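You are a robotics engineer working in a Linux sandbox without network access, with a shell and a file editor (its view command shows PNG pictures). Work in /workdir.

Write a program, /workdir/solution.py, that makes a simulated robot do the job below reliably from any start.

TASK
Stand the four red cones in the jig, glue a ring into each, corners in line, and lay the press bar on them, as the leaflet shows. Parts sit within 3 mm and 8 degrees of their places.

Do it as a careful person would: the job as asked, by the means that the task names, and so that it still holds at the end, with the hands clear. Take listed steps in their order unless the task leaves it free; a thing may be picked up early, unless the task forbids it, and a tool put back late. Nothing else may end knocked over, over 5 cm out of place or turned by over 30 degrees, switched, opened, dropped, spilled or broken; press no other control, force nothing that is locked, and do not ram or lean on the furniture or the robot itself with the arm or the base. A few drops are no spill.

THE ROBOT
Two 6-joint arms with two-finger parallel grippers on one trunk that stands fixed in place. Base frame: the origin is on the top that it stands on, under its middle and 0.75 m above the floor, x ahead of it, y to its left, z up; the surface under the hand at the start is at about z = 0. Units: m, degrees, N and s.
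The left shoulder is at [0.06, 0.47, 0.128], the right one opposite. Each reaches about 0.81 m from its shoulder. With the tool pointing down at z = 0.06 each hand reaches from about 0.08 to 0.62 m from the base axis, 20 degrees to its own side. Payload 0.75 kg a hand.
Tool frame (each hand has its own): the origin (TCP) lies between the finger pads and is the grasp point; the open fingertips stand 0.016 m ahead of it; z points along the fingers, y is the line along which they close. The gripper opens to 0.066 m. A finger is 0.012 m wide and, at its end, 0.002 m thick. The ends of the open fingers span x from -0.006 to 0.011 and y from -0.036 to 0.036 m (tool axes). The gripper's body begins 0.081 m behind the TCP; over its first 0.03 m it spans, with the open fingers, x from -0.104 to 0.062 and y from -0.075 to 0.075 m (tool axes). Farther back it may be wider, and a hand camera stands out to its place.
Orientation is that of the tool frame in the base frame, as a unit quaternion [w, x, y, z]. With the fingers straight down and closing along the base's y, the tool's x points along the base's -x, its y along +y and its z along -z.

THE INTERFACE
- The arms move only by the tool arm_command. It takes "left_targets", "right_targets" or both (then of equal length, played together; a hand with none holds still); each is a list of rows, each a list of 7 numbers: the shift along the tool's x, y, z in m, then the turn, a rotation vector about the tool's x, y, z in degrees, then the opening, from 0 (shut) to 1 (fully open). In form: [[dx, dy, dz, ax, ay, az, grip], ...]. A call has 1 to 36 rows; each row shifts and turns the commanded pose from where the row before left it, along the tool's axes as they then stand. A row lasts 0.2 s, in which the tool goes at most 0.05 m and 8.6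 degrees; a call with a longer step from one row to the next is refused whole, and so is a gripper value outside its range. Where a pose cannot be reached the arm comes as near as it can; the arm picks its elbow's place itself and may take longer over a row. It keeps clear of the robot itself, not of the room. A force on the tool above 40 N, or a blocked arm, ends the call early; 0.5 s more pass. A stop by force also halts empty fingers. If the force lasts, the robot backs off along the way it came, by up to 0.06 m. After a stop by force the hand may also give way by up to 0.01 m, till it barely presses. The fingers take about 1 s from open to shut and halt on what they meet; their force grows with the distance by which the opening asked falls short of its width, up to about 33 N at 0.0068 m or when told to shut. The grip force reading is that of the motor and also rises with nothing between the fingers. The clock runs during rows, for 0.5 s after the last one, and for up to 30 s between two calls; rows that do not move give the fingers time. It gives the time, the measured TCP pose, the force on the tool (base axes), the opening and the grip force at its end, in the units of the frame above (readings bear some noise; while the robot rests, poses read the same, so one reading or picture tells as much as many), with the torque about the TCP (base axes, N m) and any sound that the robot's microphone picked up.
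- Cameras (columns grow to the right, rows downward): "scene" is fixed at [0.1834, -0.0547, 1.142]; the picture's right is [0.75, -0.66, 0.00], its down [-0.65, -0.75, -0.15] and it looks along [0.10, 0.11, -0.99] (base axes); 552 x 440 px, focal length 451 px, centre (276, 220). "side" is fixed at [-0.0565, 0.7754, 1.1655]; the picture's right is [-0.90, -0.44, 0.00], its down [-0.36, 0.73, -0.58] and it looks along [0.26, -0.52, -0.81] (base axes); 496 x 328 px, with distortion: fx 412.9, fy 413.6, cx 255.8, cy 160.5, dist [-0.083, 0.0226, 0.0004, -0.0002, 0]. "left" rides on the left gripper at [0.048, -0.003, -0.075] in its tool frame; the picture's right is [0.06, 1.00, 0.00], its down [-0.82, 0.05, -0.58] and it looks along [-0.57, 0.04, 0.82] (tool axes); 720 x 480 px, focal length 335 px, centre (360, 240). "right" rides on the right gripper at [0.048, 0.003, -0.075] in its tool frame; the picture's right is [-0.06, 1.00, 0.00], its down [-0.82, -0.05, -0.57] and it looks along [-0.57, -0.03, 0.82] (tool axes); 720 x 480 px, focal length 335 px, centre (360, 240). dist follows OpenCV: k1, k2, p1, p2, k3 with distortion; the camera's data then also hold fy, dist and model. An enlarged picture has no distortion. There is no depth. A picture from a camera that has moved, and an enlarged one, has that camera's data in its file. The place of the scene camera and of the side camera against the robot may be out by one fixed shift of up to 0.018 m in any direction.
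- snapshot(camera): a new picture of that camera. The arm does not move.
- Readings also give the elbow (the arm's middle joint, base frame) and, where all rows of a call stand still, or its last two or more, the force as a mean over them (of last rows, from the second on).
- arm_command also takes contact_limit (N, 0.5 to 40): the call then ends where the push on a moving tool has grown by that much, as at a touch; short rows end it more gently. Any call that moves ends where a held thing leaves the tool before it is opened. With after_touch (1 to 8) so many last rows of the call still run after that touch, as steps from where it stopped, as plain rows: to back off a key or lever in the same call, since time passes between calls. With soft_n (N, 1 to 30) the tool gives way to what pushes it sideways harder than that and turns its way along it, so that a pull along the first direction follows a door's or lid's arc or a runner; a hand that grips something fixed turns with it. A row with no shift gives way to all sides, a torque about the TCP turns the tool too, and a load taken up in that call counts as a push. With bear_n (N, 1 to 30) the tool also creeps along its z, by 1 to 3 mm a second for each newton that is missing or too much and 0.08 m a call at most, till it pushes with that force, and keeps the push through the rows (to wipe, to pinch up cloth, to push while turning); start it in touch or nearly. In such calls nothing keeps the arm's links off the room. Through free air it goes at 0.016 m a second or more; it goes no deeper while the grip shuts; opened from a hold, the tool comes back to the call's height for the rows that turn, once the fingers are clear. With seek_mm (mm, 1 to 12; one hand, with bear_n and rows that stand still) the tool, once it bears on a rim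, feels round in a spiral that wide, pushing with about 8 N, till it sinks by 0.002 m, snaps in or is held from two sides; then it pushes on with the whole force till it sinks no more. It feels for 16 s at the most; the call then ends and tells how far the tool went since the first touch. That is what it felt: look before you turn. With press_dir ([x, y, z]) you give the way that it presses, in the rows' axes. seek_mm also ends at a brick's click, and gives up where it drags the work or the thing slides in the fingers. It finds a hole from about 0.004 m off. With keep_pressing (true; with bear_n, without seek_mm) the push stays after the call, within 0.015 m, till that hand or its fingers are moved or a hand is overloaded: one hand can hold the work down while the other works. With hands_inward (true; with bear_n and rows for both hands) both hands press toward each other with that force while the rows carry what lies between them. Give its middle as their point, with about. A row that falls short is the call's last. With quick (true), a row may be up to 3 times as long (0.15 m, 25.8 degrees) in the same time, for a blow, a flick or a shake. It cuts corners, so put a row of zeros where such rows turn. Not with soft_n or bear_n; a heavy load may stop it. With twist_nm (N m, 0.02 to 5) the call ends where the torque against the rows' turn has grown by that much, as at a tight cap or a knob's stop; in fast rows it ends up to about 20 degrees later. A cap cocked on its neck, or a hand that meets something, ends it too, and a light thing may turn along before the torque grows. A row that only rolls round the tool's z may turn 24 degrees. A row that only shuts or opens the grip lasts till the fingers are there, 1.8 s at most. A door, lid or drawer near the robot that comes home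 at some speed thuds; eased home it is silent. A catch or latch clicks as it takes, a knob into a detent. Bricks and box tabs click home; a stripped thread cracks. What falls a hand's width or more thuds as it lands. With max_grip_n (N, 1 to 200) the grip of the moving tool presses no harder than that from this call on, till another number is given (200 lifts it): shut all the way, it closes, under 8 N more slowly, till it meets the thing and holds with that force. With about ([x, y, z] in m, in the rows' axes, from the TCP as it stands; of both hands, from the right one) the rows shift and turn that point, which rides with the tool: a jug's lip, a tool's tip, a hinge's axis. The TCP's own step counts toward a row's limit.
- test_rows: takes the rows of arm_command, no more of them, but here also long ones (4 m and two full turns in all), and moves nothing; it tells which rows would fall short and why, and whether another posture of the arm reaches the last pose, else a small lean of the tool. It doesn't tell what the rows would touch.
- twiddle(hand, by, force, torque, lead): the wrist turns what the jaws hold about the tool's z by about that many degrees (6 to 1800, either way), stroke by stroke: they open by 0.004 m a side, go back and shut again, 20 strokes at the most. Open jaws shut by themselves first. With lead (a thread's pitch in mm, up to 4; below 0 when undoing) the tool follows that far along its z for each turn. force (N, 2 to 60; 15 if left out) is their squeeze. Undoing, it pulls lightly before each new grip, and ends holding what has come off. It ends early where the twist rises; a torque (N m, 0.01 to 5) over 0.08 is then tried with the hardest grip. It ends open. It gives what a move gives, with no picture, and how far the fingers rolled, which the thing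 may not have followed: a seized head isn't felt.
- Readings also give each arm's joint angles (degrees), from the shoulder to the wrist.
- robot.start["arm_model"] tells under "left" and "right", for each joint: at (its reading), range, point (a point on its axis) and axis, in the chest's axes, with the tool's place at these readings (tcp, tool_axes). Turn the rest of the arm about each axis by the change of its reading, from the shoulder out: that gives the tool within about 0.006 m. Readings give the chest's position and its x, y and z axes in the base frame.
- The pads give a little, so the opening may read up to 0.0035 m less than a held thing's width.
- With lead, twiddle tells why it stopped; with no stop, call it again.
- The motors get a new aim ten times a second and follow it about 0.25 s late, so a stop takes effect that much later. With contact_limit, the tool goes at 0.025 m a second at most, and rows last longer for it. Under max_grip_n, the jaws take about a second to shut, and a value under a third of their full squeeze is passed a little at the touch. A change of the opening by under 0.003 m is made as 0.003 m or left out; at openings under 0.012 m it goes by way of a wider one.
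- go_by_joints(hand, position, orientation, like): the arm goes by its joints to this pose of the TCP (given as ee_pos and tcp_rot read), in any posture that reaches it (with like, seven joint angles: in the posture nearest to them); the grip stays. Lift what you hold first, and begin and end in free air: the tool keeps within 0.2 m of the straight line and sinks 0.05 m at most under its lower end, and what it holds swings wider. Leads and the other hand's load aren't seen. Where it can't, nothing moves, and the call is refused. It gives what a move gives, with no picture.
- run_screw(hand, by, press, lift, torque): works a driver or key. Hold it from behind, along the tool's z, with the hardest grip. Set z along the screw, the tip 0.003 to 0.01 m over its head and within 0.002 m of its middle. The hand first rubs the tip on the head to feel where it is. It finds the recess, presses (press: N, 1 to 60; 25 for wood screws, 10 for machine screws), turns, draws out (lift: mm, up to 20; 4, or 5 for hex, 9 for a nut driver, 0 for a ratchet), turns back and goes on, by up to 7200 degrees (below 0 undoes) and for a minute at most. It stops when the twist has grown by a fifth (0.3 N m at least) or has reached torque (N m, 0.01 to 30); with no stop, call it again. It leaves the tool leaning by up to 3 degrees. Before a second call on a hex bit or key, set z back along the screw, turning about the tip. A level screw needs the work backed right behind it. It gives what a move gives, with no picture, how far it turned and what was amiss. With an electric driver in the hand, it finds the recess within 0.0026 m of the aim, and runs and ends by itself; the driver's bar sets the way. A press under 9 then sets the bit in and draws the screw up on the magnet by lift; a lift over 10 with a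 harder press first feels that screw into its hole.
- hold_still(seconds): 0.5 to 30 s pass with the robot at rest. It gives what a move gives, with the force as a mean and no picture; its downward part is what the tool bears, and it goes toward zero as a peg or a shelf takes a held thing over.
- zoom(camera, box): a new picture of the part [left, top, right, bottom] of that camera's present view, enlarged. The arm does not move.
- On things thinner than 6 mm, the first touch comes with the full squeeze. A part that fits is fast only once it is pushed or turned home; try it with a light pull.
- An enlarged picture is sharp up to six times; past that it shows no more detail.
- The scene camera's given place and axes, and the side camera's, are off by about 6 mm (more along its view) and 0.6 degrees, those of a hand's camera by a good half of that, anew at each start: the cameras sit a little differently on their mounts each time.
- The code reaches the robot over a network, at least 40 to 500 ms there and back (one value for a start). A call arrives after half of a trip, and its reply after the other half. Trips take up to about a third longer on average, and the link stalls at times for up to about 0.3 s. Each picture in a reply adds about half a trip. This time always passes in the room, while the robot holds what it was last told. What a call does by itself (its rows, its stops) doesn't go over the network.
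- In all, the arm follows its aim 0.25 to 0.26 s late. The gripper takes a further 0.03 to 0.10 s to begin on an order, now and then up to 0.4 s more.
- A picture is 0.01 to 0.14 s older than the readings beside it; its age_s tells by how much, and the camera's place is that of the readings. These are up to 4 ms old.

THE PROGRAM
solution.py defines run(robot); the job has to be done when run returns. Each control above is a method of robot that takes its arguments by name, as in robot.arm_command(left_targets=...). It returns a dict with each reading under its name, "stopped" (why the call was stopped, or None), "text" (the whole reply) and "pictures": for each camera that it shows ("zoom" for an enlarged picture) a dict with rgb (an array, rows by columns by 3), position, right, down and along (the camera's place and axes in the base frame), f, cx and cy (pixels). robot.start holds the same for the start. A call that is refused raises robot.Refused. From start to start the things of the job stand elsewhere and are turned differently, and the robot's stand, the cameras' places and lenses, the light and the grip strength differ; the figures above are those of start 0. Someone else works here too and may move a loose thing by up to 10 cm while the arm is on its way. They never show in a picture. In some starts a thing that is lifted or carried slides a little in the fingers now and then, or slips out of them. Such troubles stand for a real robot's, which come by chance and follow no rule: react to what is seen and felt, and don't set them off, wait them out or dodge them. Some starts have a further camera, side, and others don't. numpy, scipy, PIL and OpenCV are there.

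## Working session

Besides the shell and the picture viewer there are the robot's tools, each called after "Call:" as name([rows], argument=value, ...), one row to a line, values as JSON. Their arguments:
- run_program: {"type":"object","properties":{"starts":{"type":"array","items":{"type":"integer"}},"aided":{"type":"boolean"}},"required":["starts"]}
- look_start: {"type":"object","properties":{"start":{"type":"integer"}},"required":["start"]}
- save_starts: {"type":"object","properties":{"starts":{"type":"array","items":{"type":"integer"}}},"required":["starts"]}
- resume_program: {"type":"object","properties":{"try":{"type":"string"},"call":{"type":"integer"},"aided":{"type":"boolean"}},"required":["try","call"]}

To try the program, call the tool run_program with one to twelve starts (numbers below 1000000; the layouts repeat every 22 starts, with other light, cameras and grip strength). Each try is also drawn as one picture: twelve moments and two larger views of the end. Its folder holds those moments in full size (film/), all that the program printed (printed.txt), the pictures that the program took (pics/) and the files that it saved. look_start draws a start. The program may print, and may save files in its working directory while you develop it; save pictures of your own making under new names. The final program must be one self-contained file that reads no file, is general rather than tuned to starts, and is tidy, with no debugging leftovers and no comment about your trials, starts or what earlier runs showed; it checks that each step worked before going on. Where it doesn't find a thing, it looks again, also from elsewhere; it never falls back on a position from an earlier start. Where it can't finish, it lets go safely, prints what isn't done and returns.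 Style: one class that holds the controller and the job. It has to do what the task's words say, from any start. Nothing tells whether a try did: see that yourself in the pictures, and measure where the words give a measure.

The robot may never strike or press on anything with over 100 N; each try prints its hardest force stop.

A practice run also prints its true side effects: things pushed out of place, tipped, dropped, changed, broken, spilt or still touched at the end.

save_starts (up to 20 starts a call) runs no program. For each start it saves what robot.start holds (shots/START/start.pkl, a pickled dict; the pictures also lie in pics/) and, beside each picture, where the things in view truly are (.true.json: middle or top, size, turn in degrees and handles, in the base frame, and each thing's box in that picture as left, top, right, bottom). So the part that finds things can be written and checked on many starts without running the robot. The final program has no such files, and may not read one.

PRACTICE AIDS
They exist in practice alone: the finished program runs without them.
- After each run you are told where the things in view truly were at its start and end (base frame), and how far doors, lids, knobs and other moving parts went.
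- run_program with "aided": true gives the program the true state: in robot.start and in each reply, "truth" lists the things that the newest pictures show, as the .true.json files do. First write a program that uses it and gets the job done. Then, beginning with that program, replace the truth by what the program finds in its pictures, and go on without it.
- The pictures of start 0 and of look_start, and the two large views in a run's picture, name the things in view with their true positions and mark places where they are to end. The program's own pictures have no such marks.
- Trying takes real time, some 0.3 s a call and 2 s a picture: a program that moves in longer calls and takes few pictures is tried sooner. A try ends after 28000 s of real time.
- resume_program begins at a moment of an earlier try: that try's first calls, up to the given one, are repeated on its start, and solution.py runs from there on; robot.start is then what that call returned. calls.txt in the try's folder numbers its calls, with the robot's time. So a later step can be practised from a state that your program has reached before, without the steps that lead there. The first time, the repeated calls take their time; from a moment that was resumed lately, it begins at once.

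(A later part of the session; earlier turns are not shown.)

View /workdir/v/a.png

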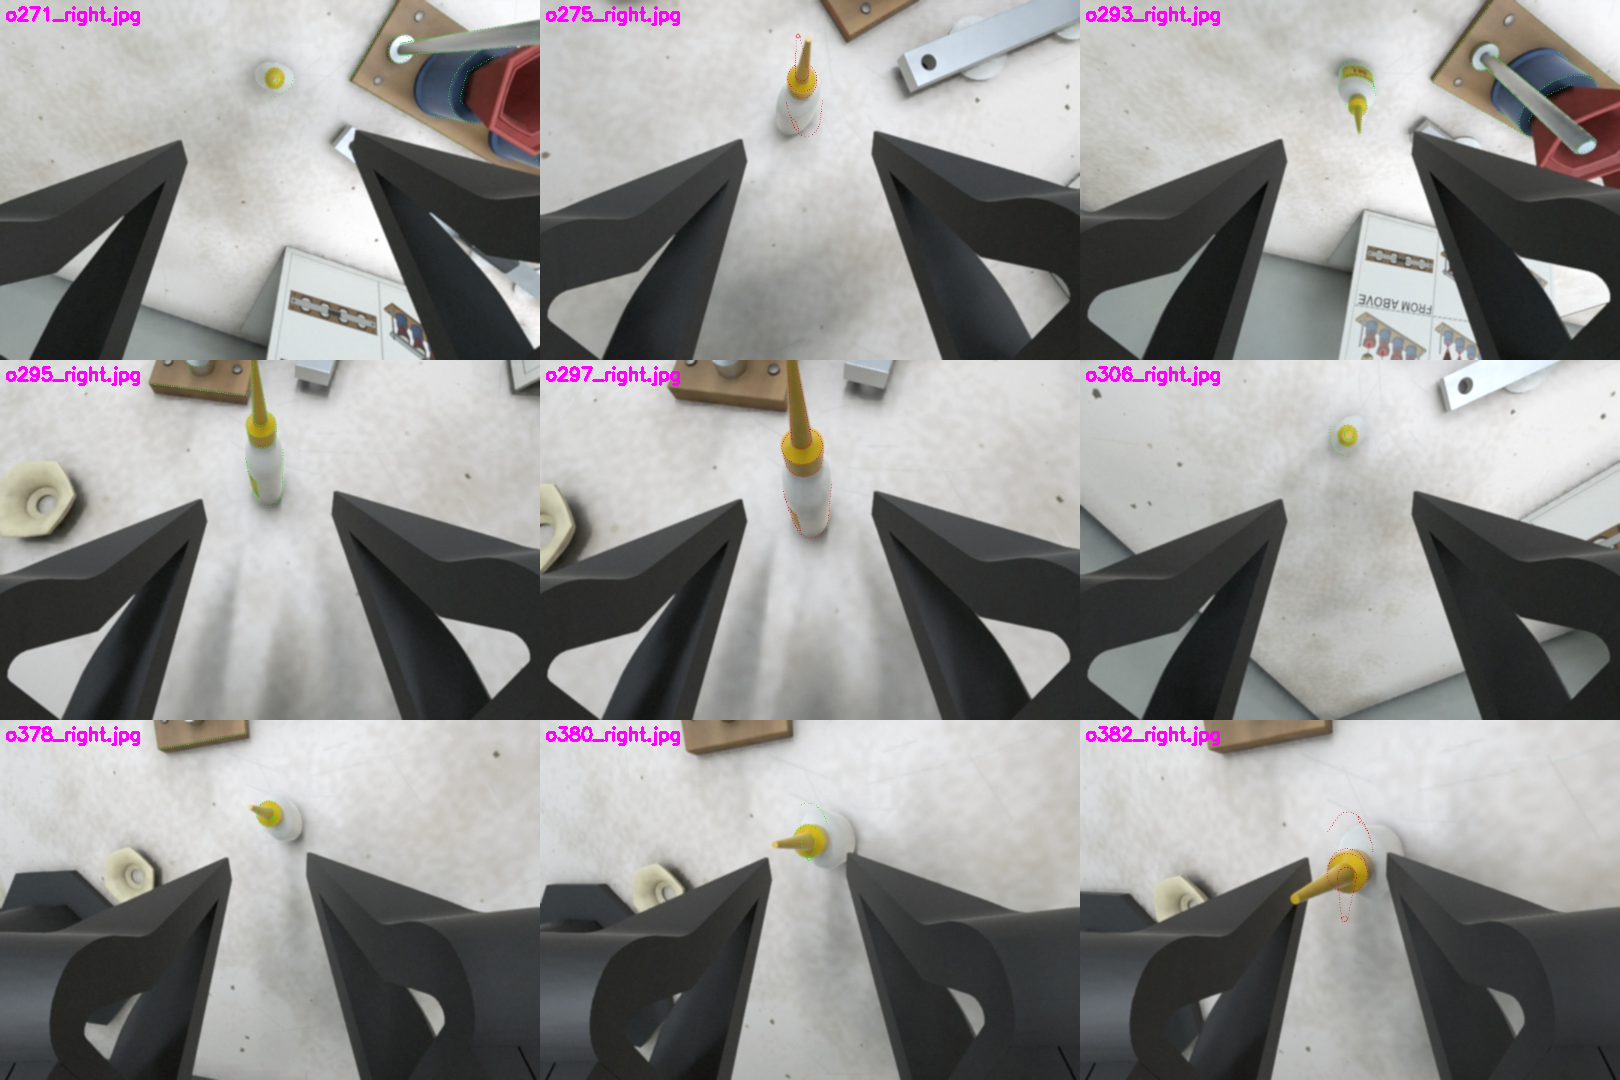

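```bash
cd /workdir; grep -a "STOP" runs/058_start76/log.txt | cut -c560-1400; ls runs/058_start76 | grep -v "^o[0-9]\|^cp_"; cat runs/058_start76/printed.txt; grep -a -l "was blocked" runs/*/log.txt; for f in $(grep -a -l "was blocked" runs/0[4-5]*/log.txt); do echo $f; grep -a -B3 "STOP.*was blocked" $f | cut -c1-140; grep -a "STOP.*was blocked" $f | grep -o "right_joint angles[^/]*"; done | head -70; ls runs/058_start76/film
```

```text
 right_moment: [0.11, 0.05, -0.05] / right_gripper_width: 0.02 / right_finger_force: 18.9 / right_joint angles: [40.4, -38.5, 0.0, 127.1, 10.0, 71.1, -107.3] / right_elbow: [-0.04
calls.txt
film
film.png
log.txt
pics
printed.txt
solution.py
Trouble: the right arm was stopped: stopped in row 18 (right hand): the arm was blocked; the commanded pose is now the measured one
runs/006_start4/log.txt
runs/044_start37/log.txt
runs/058_start76/log.txt
runs/044_start37/log.txt
[117 259s]  AT cone 1 [-28.63  -8.53  59.73] rot [ -1.21  -3.54 -63.32] miss 44.0 F [-6.9, -4.1, 12.9]
[118 261s] l q [-83.  46.  56.  45.  25. 128.] dq [ 2.2  1.7  0.5 -2.5  1.   0.4] e [-2.08 -1.67 -0.92 -0.9  -0.76  2.49] flip [ 0  0  0 -1 
[118 261s]  AT cone 1 [-28.94  -8.9   58.96] rot [ -1.32  -2.38 -63.63] miss 43.9 F [-11.7, 3.9, 21.5]
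   STOP stopped in row 5 (left hand): the arm was blocked (hand on something outside); the commanded pose is now the measured one | time_s: 
--
   offsets {'left': array([ 0.27, -0.04, -0.52, -1.58, -0.74, -2.58]), 'right': array([-0.13, -0.29, -0.1 , -1.96, -0.11, -4.35])}
[351 758s]  rest left cone 1 c62 [ 0. -0. -0.  0.  1.  0.] cpu 0.0
[351 758s]  route 44 gap 8 cpu 0.2
   STOP stopped in row 16 (left hand): the arm was blocked (hand on something outside); the commanded pose is now the measured one | time_s:
--
[435 919s] == search ['cone']
[437 919s]  LOOK [ 214. -236.   30.]
[437 919s]  route 30 gap 60 cpu 0.0
   STOP stopped in row 13 (right hand): the arm was blocked (upper arm on something outside); the commanded pose is now the measured one | t
right_joint angles: [-0.7, -22.7, 0.0, 81.5, 2.0, 112.6, 3.6] 
right_joint angles: [-0.7, -22.8, 0.0, 81.5, 2.0, 112.6, 3.6] 
right_joint angles: [38.8, -25.3, 0.0, 107.3, 6.8, 92.3, -32.9] 
runs/058_start76/log.txt
[139 216s]  AT bottle [ 14.15 -23.43  -4.46] rot [  45.5  -148.88  -10.76] miss 1.6 F [-2.7, -6.8, 1.7]
[139 216s]  rest right bottle c29 [ 0. -0. -0.  3.  1.  1.] cpu 0.0
[139 216s]  route 109 gap 8 cpu 1.8
   STOP stopped in row 18 (right hand): the arm was blocked; the commanded pose is now the measured one | time_s: 221.8 / left_ee_pos: [0.29
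right_joint angles: [40.4, -38.5, 0.0, 127.1, 10.0, 71.1, -107.3] 
00_0s.png
01_33s.png
02_57s.png
03_94s.png
04_117s.png
05_162s.png
06_208s.png
07_291s.png
08_357s.png
09_482s.png
10_541s.png
11_616s.png
```

```bash
cd /workdir; ls; wc -l src/*.py; cat mk.sh; cat src/a_head.py
```

```text
dev
lg
mk.sh
pics
runs
shots
solution.py
src
src_v1
src_v10
src_v2
src_v3
src_v4
src_v5
src_v6
src_v7
src_v8
src_v9
start0
v
    16 src/a_head.py
    78 src/b_geom.py
   181 src/c_models.py
   308 src/d_vision.py
   150 src/e_arm.py
   753 src/f_core.py
   602 src/g_job.py
  2088 total
#!/bin/bash
# mk.sh final | mk.sh [experiment.py]
cd /workdir
if [ "$1" = final ]; then cat src/*.py > solution.py; else cat src/*.py dev/harness.py $1 > solution.py; fi
python3 -c "import ast;ast.parse(open('solution.py').read())"
"""Stand four cones in the jig, glue a ring into each and lay the press bar on them.

Every part is found by fitting the edges of a solid model to the pictures. The same fits
calibrate the arms, whose readings differ from where the hands truly are.
Lengths are in metres, angles in degrees; a twist is three degrees and three millimetres.
"""
import itertools
from collections import Counter
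from functools import partial
from types import SimpleNamespace as Record

import cv2
import numpy as np
from scipy.spatial import ConvexHull, KDTree
from scipy.spatial.transform import Rotation
```

```bash
cd /workdir; cat src/b_geom.py src/c_models.py
```

```text
# ---------------------------------------------------------------- geometry

X, Y, Z = np.eye(3)
inv = np.linalg.inv
norm = np.linalg.norm


def turn(vector):
    """Rotation matrix of a rotation vector."""
    return Rotation.from_rotvec(np.asarray(vector, float), degrees=True).as_matrix()


def rotvec(matrix):
    return Rotation.from_matrix(matrix[:3, :3]).as_rotvec(degrees=True)


def pose(position=(0, 0, 0), rotation=np.eye(3)):
    frame = np.eye(4)
    frame[:3, :3], frame[:3, 3] = rotation, position
    return frame


def spin(vector):
    return pose(rotation=turn(vector))


def carry(frame, points):
    return np.asarray(points) @ frame[:3, :3].T + frame[:3, 3]


def from_twist(twist):
    return pose(np.asarray(twist[3:]) / 1000, turn(twist[:3]))


def to_twist(frame):
    return np.r_[rotvec(frame), frame[:3, 3] * 1000]


def adjoint(frame):
    """Maps a small twist from the given frame into its parent."""
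    rotation = frame[:3, :3]
    lever = np.cross(frame[:3, 3] * 1000 * np.pi / 180, rotation.T).T
    return np.block([[rotation, np.zeros((3, 3))], [lever, rotation]])


def spread(*sigmas):
    """Covariance of independent errors."""
    return np.diag(np.square(np.maximum(sigmas, 1e-3)))


def heading(vector):
    return np.degrees(np.arctan2(vector[1], vector[0]))


def angle_between(a, b):
    return np.degrees(np.arctan2(norm(np.cross(a, b)), np.dot(a, b)))


def tool_axes(yaw, pitch=0.0, roll=0.0):
    """Fingers down, leant forward by pitch toward the heading yaw, then rolled."""
    return turn(yaw * Z) @ turn((180 - pitch) * Y) @ turn(roll * Z)


def raised(frame, height):
    return pose(height * Z) @ frame


def ramp(value, low, high):
    return np.clip((value - low) / (high - low), 0, 1)


def between(first, last, count):
    """So many poses along the straight way from the first to the last, which is among them."""
    shift, swing = last[:3, 3] - first[:3, 3], rotvec(inv(first) @ last)
    return [pose(first[:3, 3] + share * shift, first[:3, :3] @ turn(share * swing))
            for share in np.arange(1, count + 1) / count]


# ---------------------------------------------------------------- solid models (given in mm)

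def circle(radius, z, count=24, y=0.0, phase=0.0, depth=None):
    angles = np.radians(phase + np.arange(count) * 360 / count)
    return np.c_[radius * np.cos(angles), y + (depth or radius) * np.sin(angles), np.full(count, z)]


def hexagon(radius, z, y=0.0):
    """Corners on the y axis, flats facing x."""
    return circle(radius, z, 6, y, 30)


def block(xs, ys, zs):
    return np.array([[x, y, z] for x in xs for y in ys for z in zs], float)


def solid(colour, *points, marks=(), drawn=None, creases=True, hollow=False):
    """Convex hull of the points with its edges; marks are closed lines on its upper or lower face.

    drawn picks, by their two ends, the edges that are modelled well enough to be fitted.
    Without creases, only the outline and the marks are. A hollow solid is open at the top.
    """
    points = np.vstack(points)
    hull = ConvexHull(points)
    normals = hull.equations[:, :3]
    ends, sides = [], []
    for face, corners in enumerate(hull.simplices):
        for k, other in enumerate(hull.neighbors[face]):
            edge = points[np.delete(corners, k)]
            if other > face and normals[face] @ normals[other] < 0.99999:
                if drawn is None or drawn(edge):
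                    ends.append(edge)
                    sides.append((normals[face], normals[other]))
    creased = [creases and a @ b < 0.8 for a, b in sides]
    for line in marks:
        ends += list(np.stack([line, np.roll(line, -1, 0)], 1))
        sides += [(Z, Z) if line[0, 2] > points[:, 2].min() else (-Z, -Z)] * len(line)
        creased += [True] * len(line)
    return Record(colour=colour, ends=np.reshape(ends, (-1, 2, 3)) / 1000,
                  sides=np.reshape(sides, (-1, 2, 3)), creased=np.array(creased, bool),
                  planes=np.unique(hull.equations.round(6), axis=0) / [1, 1, 1, 1000],
                  corners=points / 1000, hollow=hollow)


SOCKET_Y = np.array([-0.15, -0.05, 0.05, 0.15])
PIN_Y, PIN_TOP = 0.212, 0.155
JIG = [solid("brown", block((-42, 42), (-235, 235), (0, 12)), drawn=lambda e: e[:, 2].min() > 1)]
JIG += [solid("blue", circle(33.6, 12, y=y), circle(29.1, 64.5, y=y),
              marks=[hexagon(21.6, 64.5, y)], drawn=lambda e: e[:, 2].max() > 13)
        for y in SOCKET_Y * 1000]
JIG += [solid("any", circle(5, 22, 16, y), circle(5, 153, 16, y), circle(4, 155, 16, y),
              drawn=lambda e: e[:, 2].max() > 23) for y in (-212, 212)]
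JIG += [solid("any", circle(11, 12, y=y), circle(11, 22, y=y), drawn=lambda e: e[:, 2].max() > 13)
        for y in (-212, 212)]

# The cone's origin is the middle of its mouth, its tip on -z.
CONE = [solid("red", hexagon(41, 0), hexagon(2.3, -99), hollow=True)]

RING = [solid("cream", circle(15, 0), *(circle(radius, z, 6, phase=phase) for z in (14.5, 16)
                                        for radius, phase in ((29.8, 10), (32.6, 30), (29.8, 50))),
              marks=[circle(13.6, 5.2, 16), circle(8, 3.5, 10), circle(8, 0, 10)],
              drawn=lambda e: e[:, 2].min() > 14, creases=False)]

BAR = [solid("steel", block((-13.8, 13.8), (-228, 228), (12, 24)),
             marks=[circle(6.4, 24, 16, y) for y in (-212, 212)]),
       solid("slate", *(block((x - 11, 11 - x), (y - 34.8, 34.8 - y), (24, 48 - z))
                        for x, y, z in {*itertools.permutations((0, 3.3, 3.3)),
                                        *itertools.permutations((1, 1, 3.3))}), creases=False)]
BAR += [solid("any", circle(27, 0, y=y), circle(27, 2, y=y), circle(10, 10, y=y),
              drawn=lambda e: False) for y in SOCKET_Y * 1000]

# The bottle is oval; its label covers a third of a band round its body, on the side of -y.
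LABELLED = abs(np.arange(24) - 18) <= 4
BAND = np.array([circle(17.4, z, depth=11.9) for z in np.linspace(11, 39, 6)])
BOTTLE = [solid("any", circle(17, 0, depth=11.5), circle(17, 50, depth=11.5), circle(6.8, 63),
                drawn=lambda e: e[:, 2].max() < 1 or np.ptp(e[:, 2]) > 1),
          solid("yellow", BAND[0, LABELLED], BAND[-1, LABELLED]),
          solid("yellow", circle(7.4, 63, 16), circle(7.4, 72, 16), circle(3.4, 75.4, 16)),
          solid("yellow", circle(3.4, 75.4, 12), circle(0.7, 108, 12))]
NOZZLE = pose((0, 0, 0.108))
HOLES = np.array([[0, -PIN_Y, 0.012], [0, PIN_Y, 0.012]])
CLOSE_UPS = {"bottle": [NOZZLE[:3, 3]], "bar": HOLES}

# What stands round the work: the robot's own pole and bases, and, from the jig, the bench's walls.
FLOOR = [solid("any", block((-300, 1000), (-1200, 1200), (-100, 0)))]
POLE = [solid("any", circle(24, 0, 12), circle(24, 1100, 12))]
FOOT = [solid("any", circle(55, 0, 12), circle(55, 40, 12))]
PLATE, BASE = ([solid("any", circle(radius, 0, 8, phase=22.5), circle(radius, top, 8, phase=22.5))]
               for radius, top in ((116, 8), (65, 165)))
# An arm refuses to bring its hand, by its own readings, into this room round its base.
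NO_ENTRY = [solid("any", circle(radius, 0), circle(radius, top))
            for radius, top in ((122, 73), (65, 205))]
WALLS = [solid("any", block((-700, 600), (-800, -625), (-100, 1000))),
         solid("any", block((430, 600), (-800, 1200), (-100, 1000)))]
LEAFLET = [solid("any", block((225, 430), (-310, 310), [0]), block((345, 430), (-310, 310), [250]))]


def edge_balls(parts):
    """Small balls along a model's outline, to stand for it while it is carried."""
    points = []
    for part in parts:
        for corner, other in itertools.combinations(part.corners[::1 + len(part.corners) // 14], 2):
            points += list(np.linspace(corner, other, 2 + int(norm(other - corner) / 0.02)))
    points = np.array(points)
    outermost = np.argsort(-norm(points - points.mean(0), axis=1))
    _, first = np.unique((points[outermost] / 0.02).round(), axis=0, return_index=True)
    return np.c_[points[outermost][first], np.full(len(first), 0.001)]


def tumbles(rolls, patches):
    """Poses of a thing whose axis may point anywhere, from its coloured patches on that axis."""
    return [spin(yaw * Z) @ spin(tilt * Y) @ spin(roll * Z) @ pose(-patch * Z)
            for tilt, roll, patch in itertools.product(range(0, 181, 30), rolls, patches)
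            for yaw in np.linspace(0, 360, round(2 + 11 * np.sin(np.radians(tilt))))[:-1]]


def kind(parts, count, patch, headings, rest=np.eye(4), tumbled=(), usual=0.75, least=30,
         rough=0.004, vague=(0,) * 6):
    """A sort of thing, which shows as a patch of a colour, a radius and a height.

    rest: its usual pose from the spot on the bench under that patch, tried at the headings.
    tumbled: the poses to try after a fall.
    usual: the share of its edges that a good fit finds.
    least: the number of points on its edges that a view must show.
    rough: the share by which its distance, judged by its size, may be out.
    vague: a twist of it that the scene camera can't tell.
    """
    balls = edge_balls(parts)
    return Record(parts=parts, count=count, colour=patch[0], radius=patch[1], height=patch[2],
                  headings=sorted(headings, key=abs), rest=rest, tumbled=tumbled, usual=usual,
                  least=least, rough=rough, vague=vague, balls=balls,
                  span=1.2 * norm(carry(rest, balls[:, :3]), axis=1).max())


KINDS = {
    "jig": kind(JIG, 1, ("blue", 0.03, 0.05), [0], pose(0.05 * Y), usual=0.7),
    "cone": kind(CONE, 4, ("red", 0.03, 0.03), range(-180, 180, 24),
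                 pose((0.027, 0, 0.0336), turn(71.3 * Y)), tumbles((0, 30), [-0.03])),
    "bar": kind(BAR, 1, ("slate", 0.014, 0.045), range(-90, 90, 10), usual=0.7,
                tumbled=[spin(yaw * Z) @ pose(-0.04 * Z) for yaw in range(-90, 90, 10)],
                vague=(0, 15, 0, -6.3, 0, 0)),
    "ring": kind(RING, 4, ("cream", 0.028, 0.015), (0, 20, 40), tumbled=tumbles((0, 30), [0.01]),
                 least=20, rough=0.015),
    "bottle": kind(BOTTLE, 1, ("yellow", 0.009, 0.055), range(-180, 180, 30), usual=0.65,
                   tumbled=tumbles(range(0, 360, 90), (0.025, 0.075)), least=10, rough=0.06),
}


def label_of(name):
    return name.split()[0]


def kind_of(name):
    return KINDS[label_of(name)]


def names_of(label):
    count = KINDS[label].count
    return [label] if count == 1 else [f"{label} {k + 1}" for k in range(count)]


def mirrored(width, colour, points, **options):
    """A pair of finger solids at an opening, in the tool frame."""
    points = np.array(points, float) + [0, width * 500, 0]
    return [solid(colour, points * [1, side, 1], **options) for side in (-1, 1)]


def fingertips(width):
    """The outline of the fingers' ends."""
    points = [[8.9, 0, 16], [-1.1, 0, 16], [8.9, 1.5, 16], [-1.1, 1.5, 16],
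              [-10.6, 0, -45], [-10.6, 20, -45], [18.6, 0, -30], [18.6, 20, -30]]
    return mirrored(width, "dark", points, drawn=lambda e: e[:, 2].max() > 0, creases=False)


def finger_shadow(width):
    """A little more than the fingers cover in their camera's picture."""
    return mirrored(width, "dark", np.vstack([block((-2.3, 10), (-1, 2.5), [17]),
                                              block((-13, 21), (-1, 21), [-30]),
                                              block((-17, 29), (-1, 21), [-62])]))
```

```bash
cd /workdir; cat src/d_vision.py
```

```text
# ---------------------------------------------------------------- pictures

def camera_pose(picture):
    axes = np.array([picture["right"], picture["down"], picture["along"]]).T
    return pose(picture["position"], Rotation.from_matrix(axes).as_matrix())


def lens_of(picture):
    return dict(f=picture["f"], centre=np.array([picture["cx"], picture["cy"]]),
                size=np.array(picture["rgb"].shape[1::-1]))


def white_of(picture):
    """Colour of the bench in a picture, scaled to a mean of one."""
    view = Record(frame=camera_pose(picture), **lens_of(picture))
    rgb = cv2.blur(picture["rgb"].astype(np.float32), (5, 5))[::4, ::4]
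    pixels = np.dstack(np.meshgrid(np.arange(rgb.shape[1]), np.arange(rgb.shape[0]))) * 4.0
    spots = on_plane(view, pixels.reshape(-1, 2), 0.0)
    bench = rgb.reshape(-1, 3)[(abs(spots[:, 0] - 0.28) < 0.24) & (abs(spots[:, 1]) < 0.56)]
    if len(bench) < 200:
        bench = rgb.reshape(-1, 3)
    bench = bench[bench.sum(1) >= np.percentile(bench.sum(1), 60)]
    white = np.median(bench / bench.mean(1, keepdims=True), axis=0)
    return white.astype(np.float32)


def make_view(picture, white, frame):
    """A picture scaled so that the bench is about (1, 1, 1), with its camera."""
    rgb = cv2.GaussianBlur(picture["rgb"].astype(np.float32), (0, 0), 0.9) / white
    level = max(np.percentile(rgb[::4, ::4].mean(2), 80), 110.0)
    return Record(rgb=(rgb / level).astype(np.float32), frame=frame, maps={},
                  balls=np.zeros((0, 4)), **lens_of(picture))


def colour_score(colour, rgb):
    """How well pixels match a named colour, from 0 to 1."""
    logs = np.log(rgb + 0.027)
    red, blue, level = logs[..., 0] - logs[..., 1], logs[..., 2] - logs[..., 1], rgb.mean(-1)
    lit = ramp(level, 0.16, 0.28)
    if colour == "red":
        return ramp(red, 0.3, 0.55) * ramp(blue, -0.4, -0.25)
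    if colour == "blue":
        return ramp(blue - red, 0.18, 0.33) * ramp(level, 0.08, 0.16)
    if colour == "brown":
        return ramp(red, 0.05, 0.13) * ramp(-blue, 0.05, 0.13) * ramp(-red, -0.55, -0.35) * lit
    if colour == "cream":
        return ramp(-blue, 0.08, 0.15) * ramp(-red, -0.15, -0.09) * ramp(blue, -0.6, -0.45) * lit
    if colour == "yellow":
        return ramp(-blue, 0.4, 0.65) * ramp(-red, -0.5, -0.35) * lit
    if colour == "steel":
        bluish = ramp(blue - red, 0.02, 0.07) * ramp(red - blue, -0.33, -0.22)
        return np.maximum(bluish * ramp(level, 0.25, 0.4), ramp(level, 1.12, 1.25))
    if colour == "slate":
        return ramp(-level, -0.8, -0.55) * ramp(-abs(blue - red), -0.35, -0.25)
    if colour == "white":
        return ramp(-red, -0.3, -0.18) * ramp(blue, -0.3, -0.18) * ramp(level, 0.35, 0.5)
    if colour == "dark":
        return ramp(-rgb.max(-1), -0.55, -0.33)
    return np.ones_like(level)


def colour_map(view, colour):
    if colour not in view.maps:
        view.maps[colour] = colour_score(colour, view.rgb)
    return view.maps[colour]


def project(view, points):
    """Pixels of points given in the camera's frame."""
    return points[..., :2] / np.maximum(points[..., 2:], 1e-3) * view.f + view.centre


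def pixel_of(view, points):
    return project(view, carry(inv(view.frame), points))


def on_plane(view, pixels, height):
    """Where the rays through the pixels meet a level plane."""
    pixels = np.atleast_2d(pixels)
    rays = np.c_[(pixels - view.centre) / view.f, np.ones(len(pixels))] @ view.frame[:3, :3].T
    origin = view.frame[:3, 3]
    return origin + rays * ((height - origin[2]) / np.minimum(rays[:, 2:], -1e-6))


def in_picture(view, pixels, border=3):
    return ((pixels > border) & (pixels < view.size - border)).all(-1)


def look_up(image, pixels):
    pixels = (pixels - 0.5).astype(np.float32)
    return cv2.remap(image, pixels[..., 0], pixels[..., 1], cv2.INTER_LINEAR,
                     borderMode=cv2.BORDER_REPLICATE)


def hidden(part, points, eye):
    """Which points the part hides from the eye; all in the part's frame."""
    near = points @ part.planes[:, :3].T + part.planes[:, 3] + 2e-4
    far = part.planes[:, :3] @ eye + part.planes[:, 3] + 2e-4
    crossing = near / np.where(near == far, 1e-9, near - far)
    enter = np.where(near > 0, np.where(far < 0, crossing, 2), 0).max(1)
    leave = np.where((near <= 0) & (far > 0), crossing, 1)
    through_mouth = part.hollow & (enter == 0) & (part.planes[leave.argmin(1), 2] > 0.99)
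    return (enter < leave.min(1)) & ~through_mouth


def behind_balls(view, points):
    """Which points, given in the camera's frame, the balls that stand for the arms hide."""
    distance = norm(points, axis=1, keepdims=True)
    ahead = points / distance @ view.balls[:, :3].T
    aside = (view.balls[:, :3] ** 2).sum(1) - ahead ** 2
    return ((aside < view.balls[:, 3] ** 2) & (ahead > 0) & (ahead < distance)).any(1)


def visible_edges(view, parts, relative, blockers=(), step=5.0):
    """Points along the edges that the camera sees of a model at a pose relative to it.

    blockers are pairs of another model and its pose relative to the camera.
    """
    eye = inv(relative)[:3, 3]
    points, normals, outer, owner = [], [], [], []
    for index, part in enumerate(parts):
        facing = np.einsum("ejk,ek->ej", part.sides, eye - part.ends[:, 0]) > 0
        rim = facing[:, 0] != facing[:, 1]
        ends = carry(relative, part.ends)
        keep = (rim | (facing.all(1) & part.creased)) & (ends[..., 2].min(1) > 0.015)
        pixels = project(view, ends[keep])
        along = pixels[:, 1] - pixels[:, 0]
        length = norm(along, axis=1) + 1e-9
        across = along[:, ::-1] * [1, -1] / length[:, None]
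        middle = part.corners.mean(0)
        inward = project(view, carry(relative, 0.98 * part.ends[keep, 0] + 0.02 * middle))
        across *= np.where((across * (inward - pixels[:, 0])).sum(1) > 0, -1, 1)[:, None]
        counts = np.clip(length / step, 1, 90).astype(int) * (length > 1)
        edge = np.repeat(np.arange(len(counts)), counts)
        share = (np.arange(len(edge)) - np.repeat(np.cumsum(counts) - counts, counts) + 0.5)
        share = (share / counts[edge])[:, None]
        points.append(part.ends[keep][edge, 0] * (1 - share) + part.ends[keep][edge, 1] * share)
        normals.append(across[edge])
        outer.append(rim[keep][edge])
        owner.append(np.full(len(edge), index))
    points, normals, outer, owner = map(np.concatenate, (points, normals, outer, owner))
    seen = in_picture(view, project(view, carry(relative, points)))
    seen &= ~behind_balls(view, carry(relative, points))
    for index, part in enumerate(parts):
        seen[seen] = ~hidden(part, points[seen], eye) | (owner[seen] == index)
    for others, place in blockers:
        theirs = carry(inv(place) @ relative, points)
        for part in others:
            seen[seen] = ~hidden(part, theirs[seen], inv(place)[:3, 3])
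    colours = np.array([part.colour for part in parts])[owner[seen]]
    return Record(points=points[seen], normals=normals[seen], outer=outer[seen], colours=colours)


def edge_evidence(view, edges, pixels, reach):
    """Strength of a fitting edge in the picture at offsets along each point's normal."""
    offsets = np.arange(-reach - 3, reach + 3.01, 0.5)
    lines = pixels[:, None] + offsets[:, None] * edges.normals[:, None]
    sideways = edges.normals[:, None, ::-1] * [1.5, -1.5]
    profile = sum(look_up(view.rgb, lines + k * sideways) for k in (-1, 0, 1)) / 3
    logs = np.log(profile + 0.15)
    change = logs[:, 7:-5] - logs[:, 5:-7]
    grey = change.mean(2, keepdims=True)
    slope = np.sqrt(grey[..., 0] ** 2 + 6 * ((change - grey) ** 2).sum(2))
    match = np.ones(profile.shape[:2], np.float32)
    for colour in set(edges.colours):
        match[edges.colours == colour] = colour_score(colour, profile[edges.colours == colour])
    inside, outside = match[:, :-12], match[:, 12:]
    plain = (edges.colours == "any")[:, None]
    fitting = np.where(edges.outer[:, None], inside * (1 - 0.7 * outside),
                       0.7 * np.maximum(inside, outside))
    return offsets[6:-6], slope, np.where(plain, 0.5, fitting)


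def match_edges(view, edges, pixels, reach):
    """The offset of the picture's edge from each point, and a weight for it."""
    offsets, slope, fitting = edge_evidence(view, edges, pixels, reach)
    strength = slope / (slope + 0.04) * (0.08 + 0.92 * fitting)
    peak = (slope[:, 1:-1] >= slope[:, 2:]) & (slope[:, 1:-1] > slope[:, :-2])
    score = peak * strength[:, 1:-1] * np.exp(-0.5 * (offsets[1:-1] / reach) ** 2)
    best, rows = score.argmax(1) + 1, np.arange(len(pixels))
    before, top, after = (slope[rows, best + k] for k in (-1, 0, 1))
    shift = np.clip(0.25 * (before - after) / np.minimum(before - 2 * top + after, -1e-6), -1, 1)
    return offsets[best] + shift, strength[rows, best] * (score.max(1) > 0.03)


def best_shift(view, edges, pixels, reach):
    """The shift in the picture, within reach, that lays the model's outline on its colour."""
    stride = max(1.5, reach / 22)
    steps = np.arange(-reach, reach + 0.1, stride)
    shifts = np.dstack(np.meshgrid(steps, steps)).reshape(-1, 2)
    score = np.zeros(len(shifts))
    for colour in set(edges.colours) - {"any"}:
        pick = np.nonzero((edges.colours == colour) & edges.outer)[0]
        if len(pick):
            thin = 1 + len(pick) // 150
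            pick = pick[::thin]
            image = cv2.GaussianBlur(colour_map(view, colour), (0, 0), stride)
            spots = pixels[pick] + shifts[:, None]
            gap = edges.normals[pick] * (1.5 + 1.5 * stride)
            score += thin * (look_up(image, spots - gap) - look_up(image, spots + gap)).sum(1)
    score *= 1 - 0.3 * (shifts ** 2).sum(1) / reach ** 2
    return shifts[score.argmax()], stride


def pixel_motion(view, relative, points):
    """Derivative of the points' pixels by a twist of the model."""
    base = project(view, carry(relative, points))
    moved = [project(view, carry(relative @ from_twist(0.01 * e), points)) for e in np.eye(6)]
    return (np.stack(moved, 2) - base[..., None]) * 100


def label_match(view, relative):
    """The share of the band round a bottle's body that is yellow, or not, as its pose says."""
    band = BAND[1:-1] / 1000
    facing = ~hidden(BOTTLE[0], band[1], inv(relative)[:3, 3])
    yellow = look_up(colour_map(view, "yellow"), project(view, carry(relative, band))).mean(0)
    return abs(ramp(yellow, 0, 0.5) - ~LABELLED)[facing].sum() / max(facing.sum(), 1)


def faces_otherwise(view, relative):
    """Whether a bottle's label shows that it is turned about its axis from a pose."""
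    matches = [label_match(view, relative @ spin(yaw * Z)) for yaw in range(0, 360, 30)]
    return max(matches) > matches[0] + 0.2


def fit_once(view, parts, guess, doubt, blockers, start, slack):
    """One run of the edge fit, from coarse to fine, begun at the pose start."""
    lost = Record(share=0.0, count=0, merit=0.0)
    edges = visible_edges(view, parts, start, blockers)
    if len(edges.points) < 12:
        return lost
    prior, relative = inv(doubt), start
    motion = pixel_motion(view, start, edges.points)
    sigma = np.sqrt(np.median(np.einsum("nik,kl,nil->n", motion, doubt, motion)))
    reach = float(np.clip(slack * sigma, 3, 110))
    if reach > 7:
        shift, stride = best_shift(view, edges, project(view, carry(start, edges.points)), reach)
        mean = motion.mean(0)
        gain = doubt @ mean.T @ inv(mean @ doubt @ mean.T + np.eye(2))
        relative = start @ from_twist(gain @ shift)
        reach = min(reach, 6 + 2 * stride + reach / 10)
    for _ in range(16):
        edges = visible_edges(view, parts, relative, blockers)
        if len(edges.points) < 12:
            return lost
        pixels = project(view, carry(relative, edges.points))
        offsets, weights = match_edges(view, edges, pixels, np.ceil(reach))
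        slopes = np.einsum("ni,nik->nk", edges.normals, pixel_motion(view, relative, edges.points))
        strayed, step = to_twist(inv(guess) @ relative), np.zeros(6)
        for scale in (1.0, 0.5, 0.3, 0.25):
            misses = offsets - slopes @ step
            trust = weights / (1 + (misses / max(scale * reach, 0.6)) ** 2) ** 2
            information = (slopes.T * trust) @ slopes * 0.5
            step = np.linalg.solve(information + prior,
                                   0.5 * slopes.T @ (trust * offsets) - prior @ strayed)
        relative = relative @ from_twist(step)
        moved = np.sqrt(np.mean((slopes @ step) ** 2))
        if reach <= 2 and moved < 0.15:
            break
        reach = max(2, reach * (0.75 if moved < reach / 5 else 0.9))
    found = (abs(offsets - slopes @ step) < 1.3) & (weights > 0.12)
    merit = trust.mean() * (0.3 + 0.8 * label_match(view, relative) if parts is BOTTLE else 1)
    return Record(relative=relative, information=information, pull=prior @ (strayed + step),
                  share=float(found.mean()), count=int(found.sum()), merit=float(merit))


def fit_model(view, parts, guess, doubt, blockers=(), good=0.7, tries=6, slack=2.5):
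    """Fits a model's edges to the view, from a guess of its pose relative to the camera.

    doubt is the guess's covariance, as a twist of the model. Gives the pose, what the picture
    tells there (curvature and slope of the likelihood) and the share of the edges found.
    """
    best = fit_once(view, parts, guess, doubt, blockers, guess, slack)
    strays = np.random.default_rng(0).standard_normal((tries // 2, 6)) @ np.linalg.cholesky(doubt).T
    for stray in np.stack([strays, -strays], 1).reshape(-1, 6):
        if best.share >= good:
            break
        other = fit_once(view, parts, guess, doubt, blockers, guess @ from_twist(stray), slack)
        if other.merit * other.count > best.merit * best.count:
            best = other
    return best


def ranked(fits):
    """The fits that found enough edges to go by, best first."""
    return sorted((fit for fit in fits if fit.count >= 24), key=lambda fit: -fit.merit * fit.count)


def colour_spots(view, sort, known=()):
    """Places over the bench, best first, where a patch like that of a sort of thing lies.

    What the things at the known places cover is left out.
    """
    image, cell = colour_map(view, sort.colour).copy(), 0.004
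    for place, part in itertools.product(known, sort.parts):
        corners = carry(inv(view.frame) @ place, part.corners)
        if corners[:, 2].min() > 0.02:
            cv2.fillConvexPoly(image, cv2.convexHull(project(view, corners).astype(np.int32)), 0)
    xs, ys = np.meshgrid(np.arange(-0.05, 0.66, cell), np.arange(-0.7, 0.62, cell))
    plane = np.dstack([xs, ys, np.full(xs.shape, sort.height)])
    pixels = pixel_of(view, plane)
    plan = look_up(image, pixels) * in_picture(view, pixels, 0)
    near, far = (cv2.GaussianBlur(plan, (0, 0), k * sort.radius / cell) for k in (0.7, 1.6))
    patch = near - far
    peaks = (patch > 0.07) & (patch >= cv2.dilate(patch, np.ones((11, 11))))
    return plane[peaks][np.argsort(-patch[peaks])]
```

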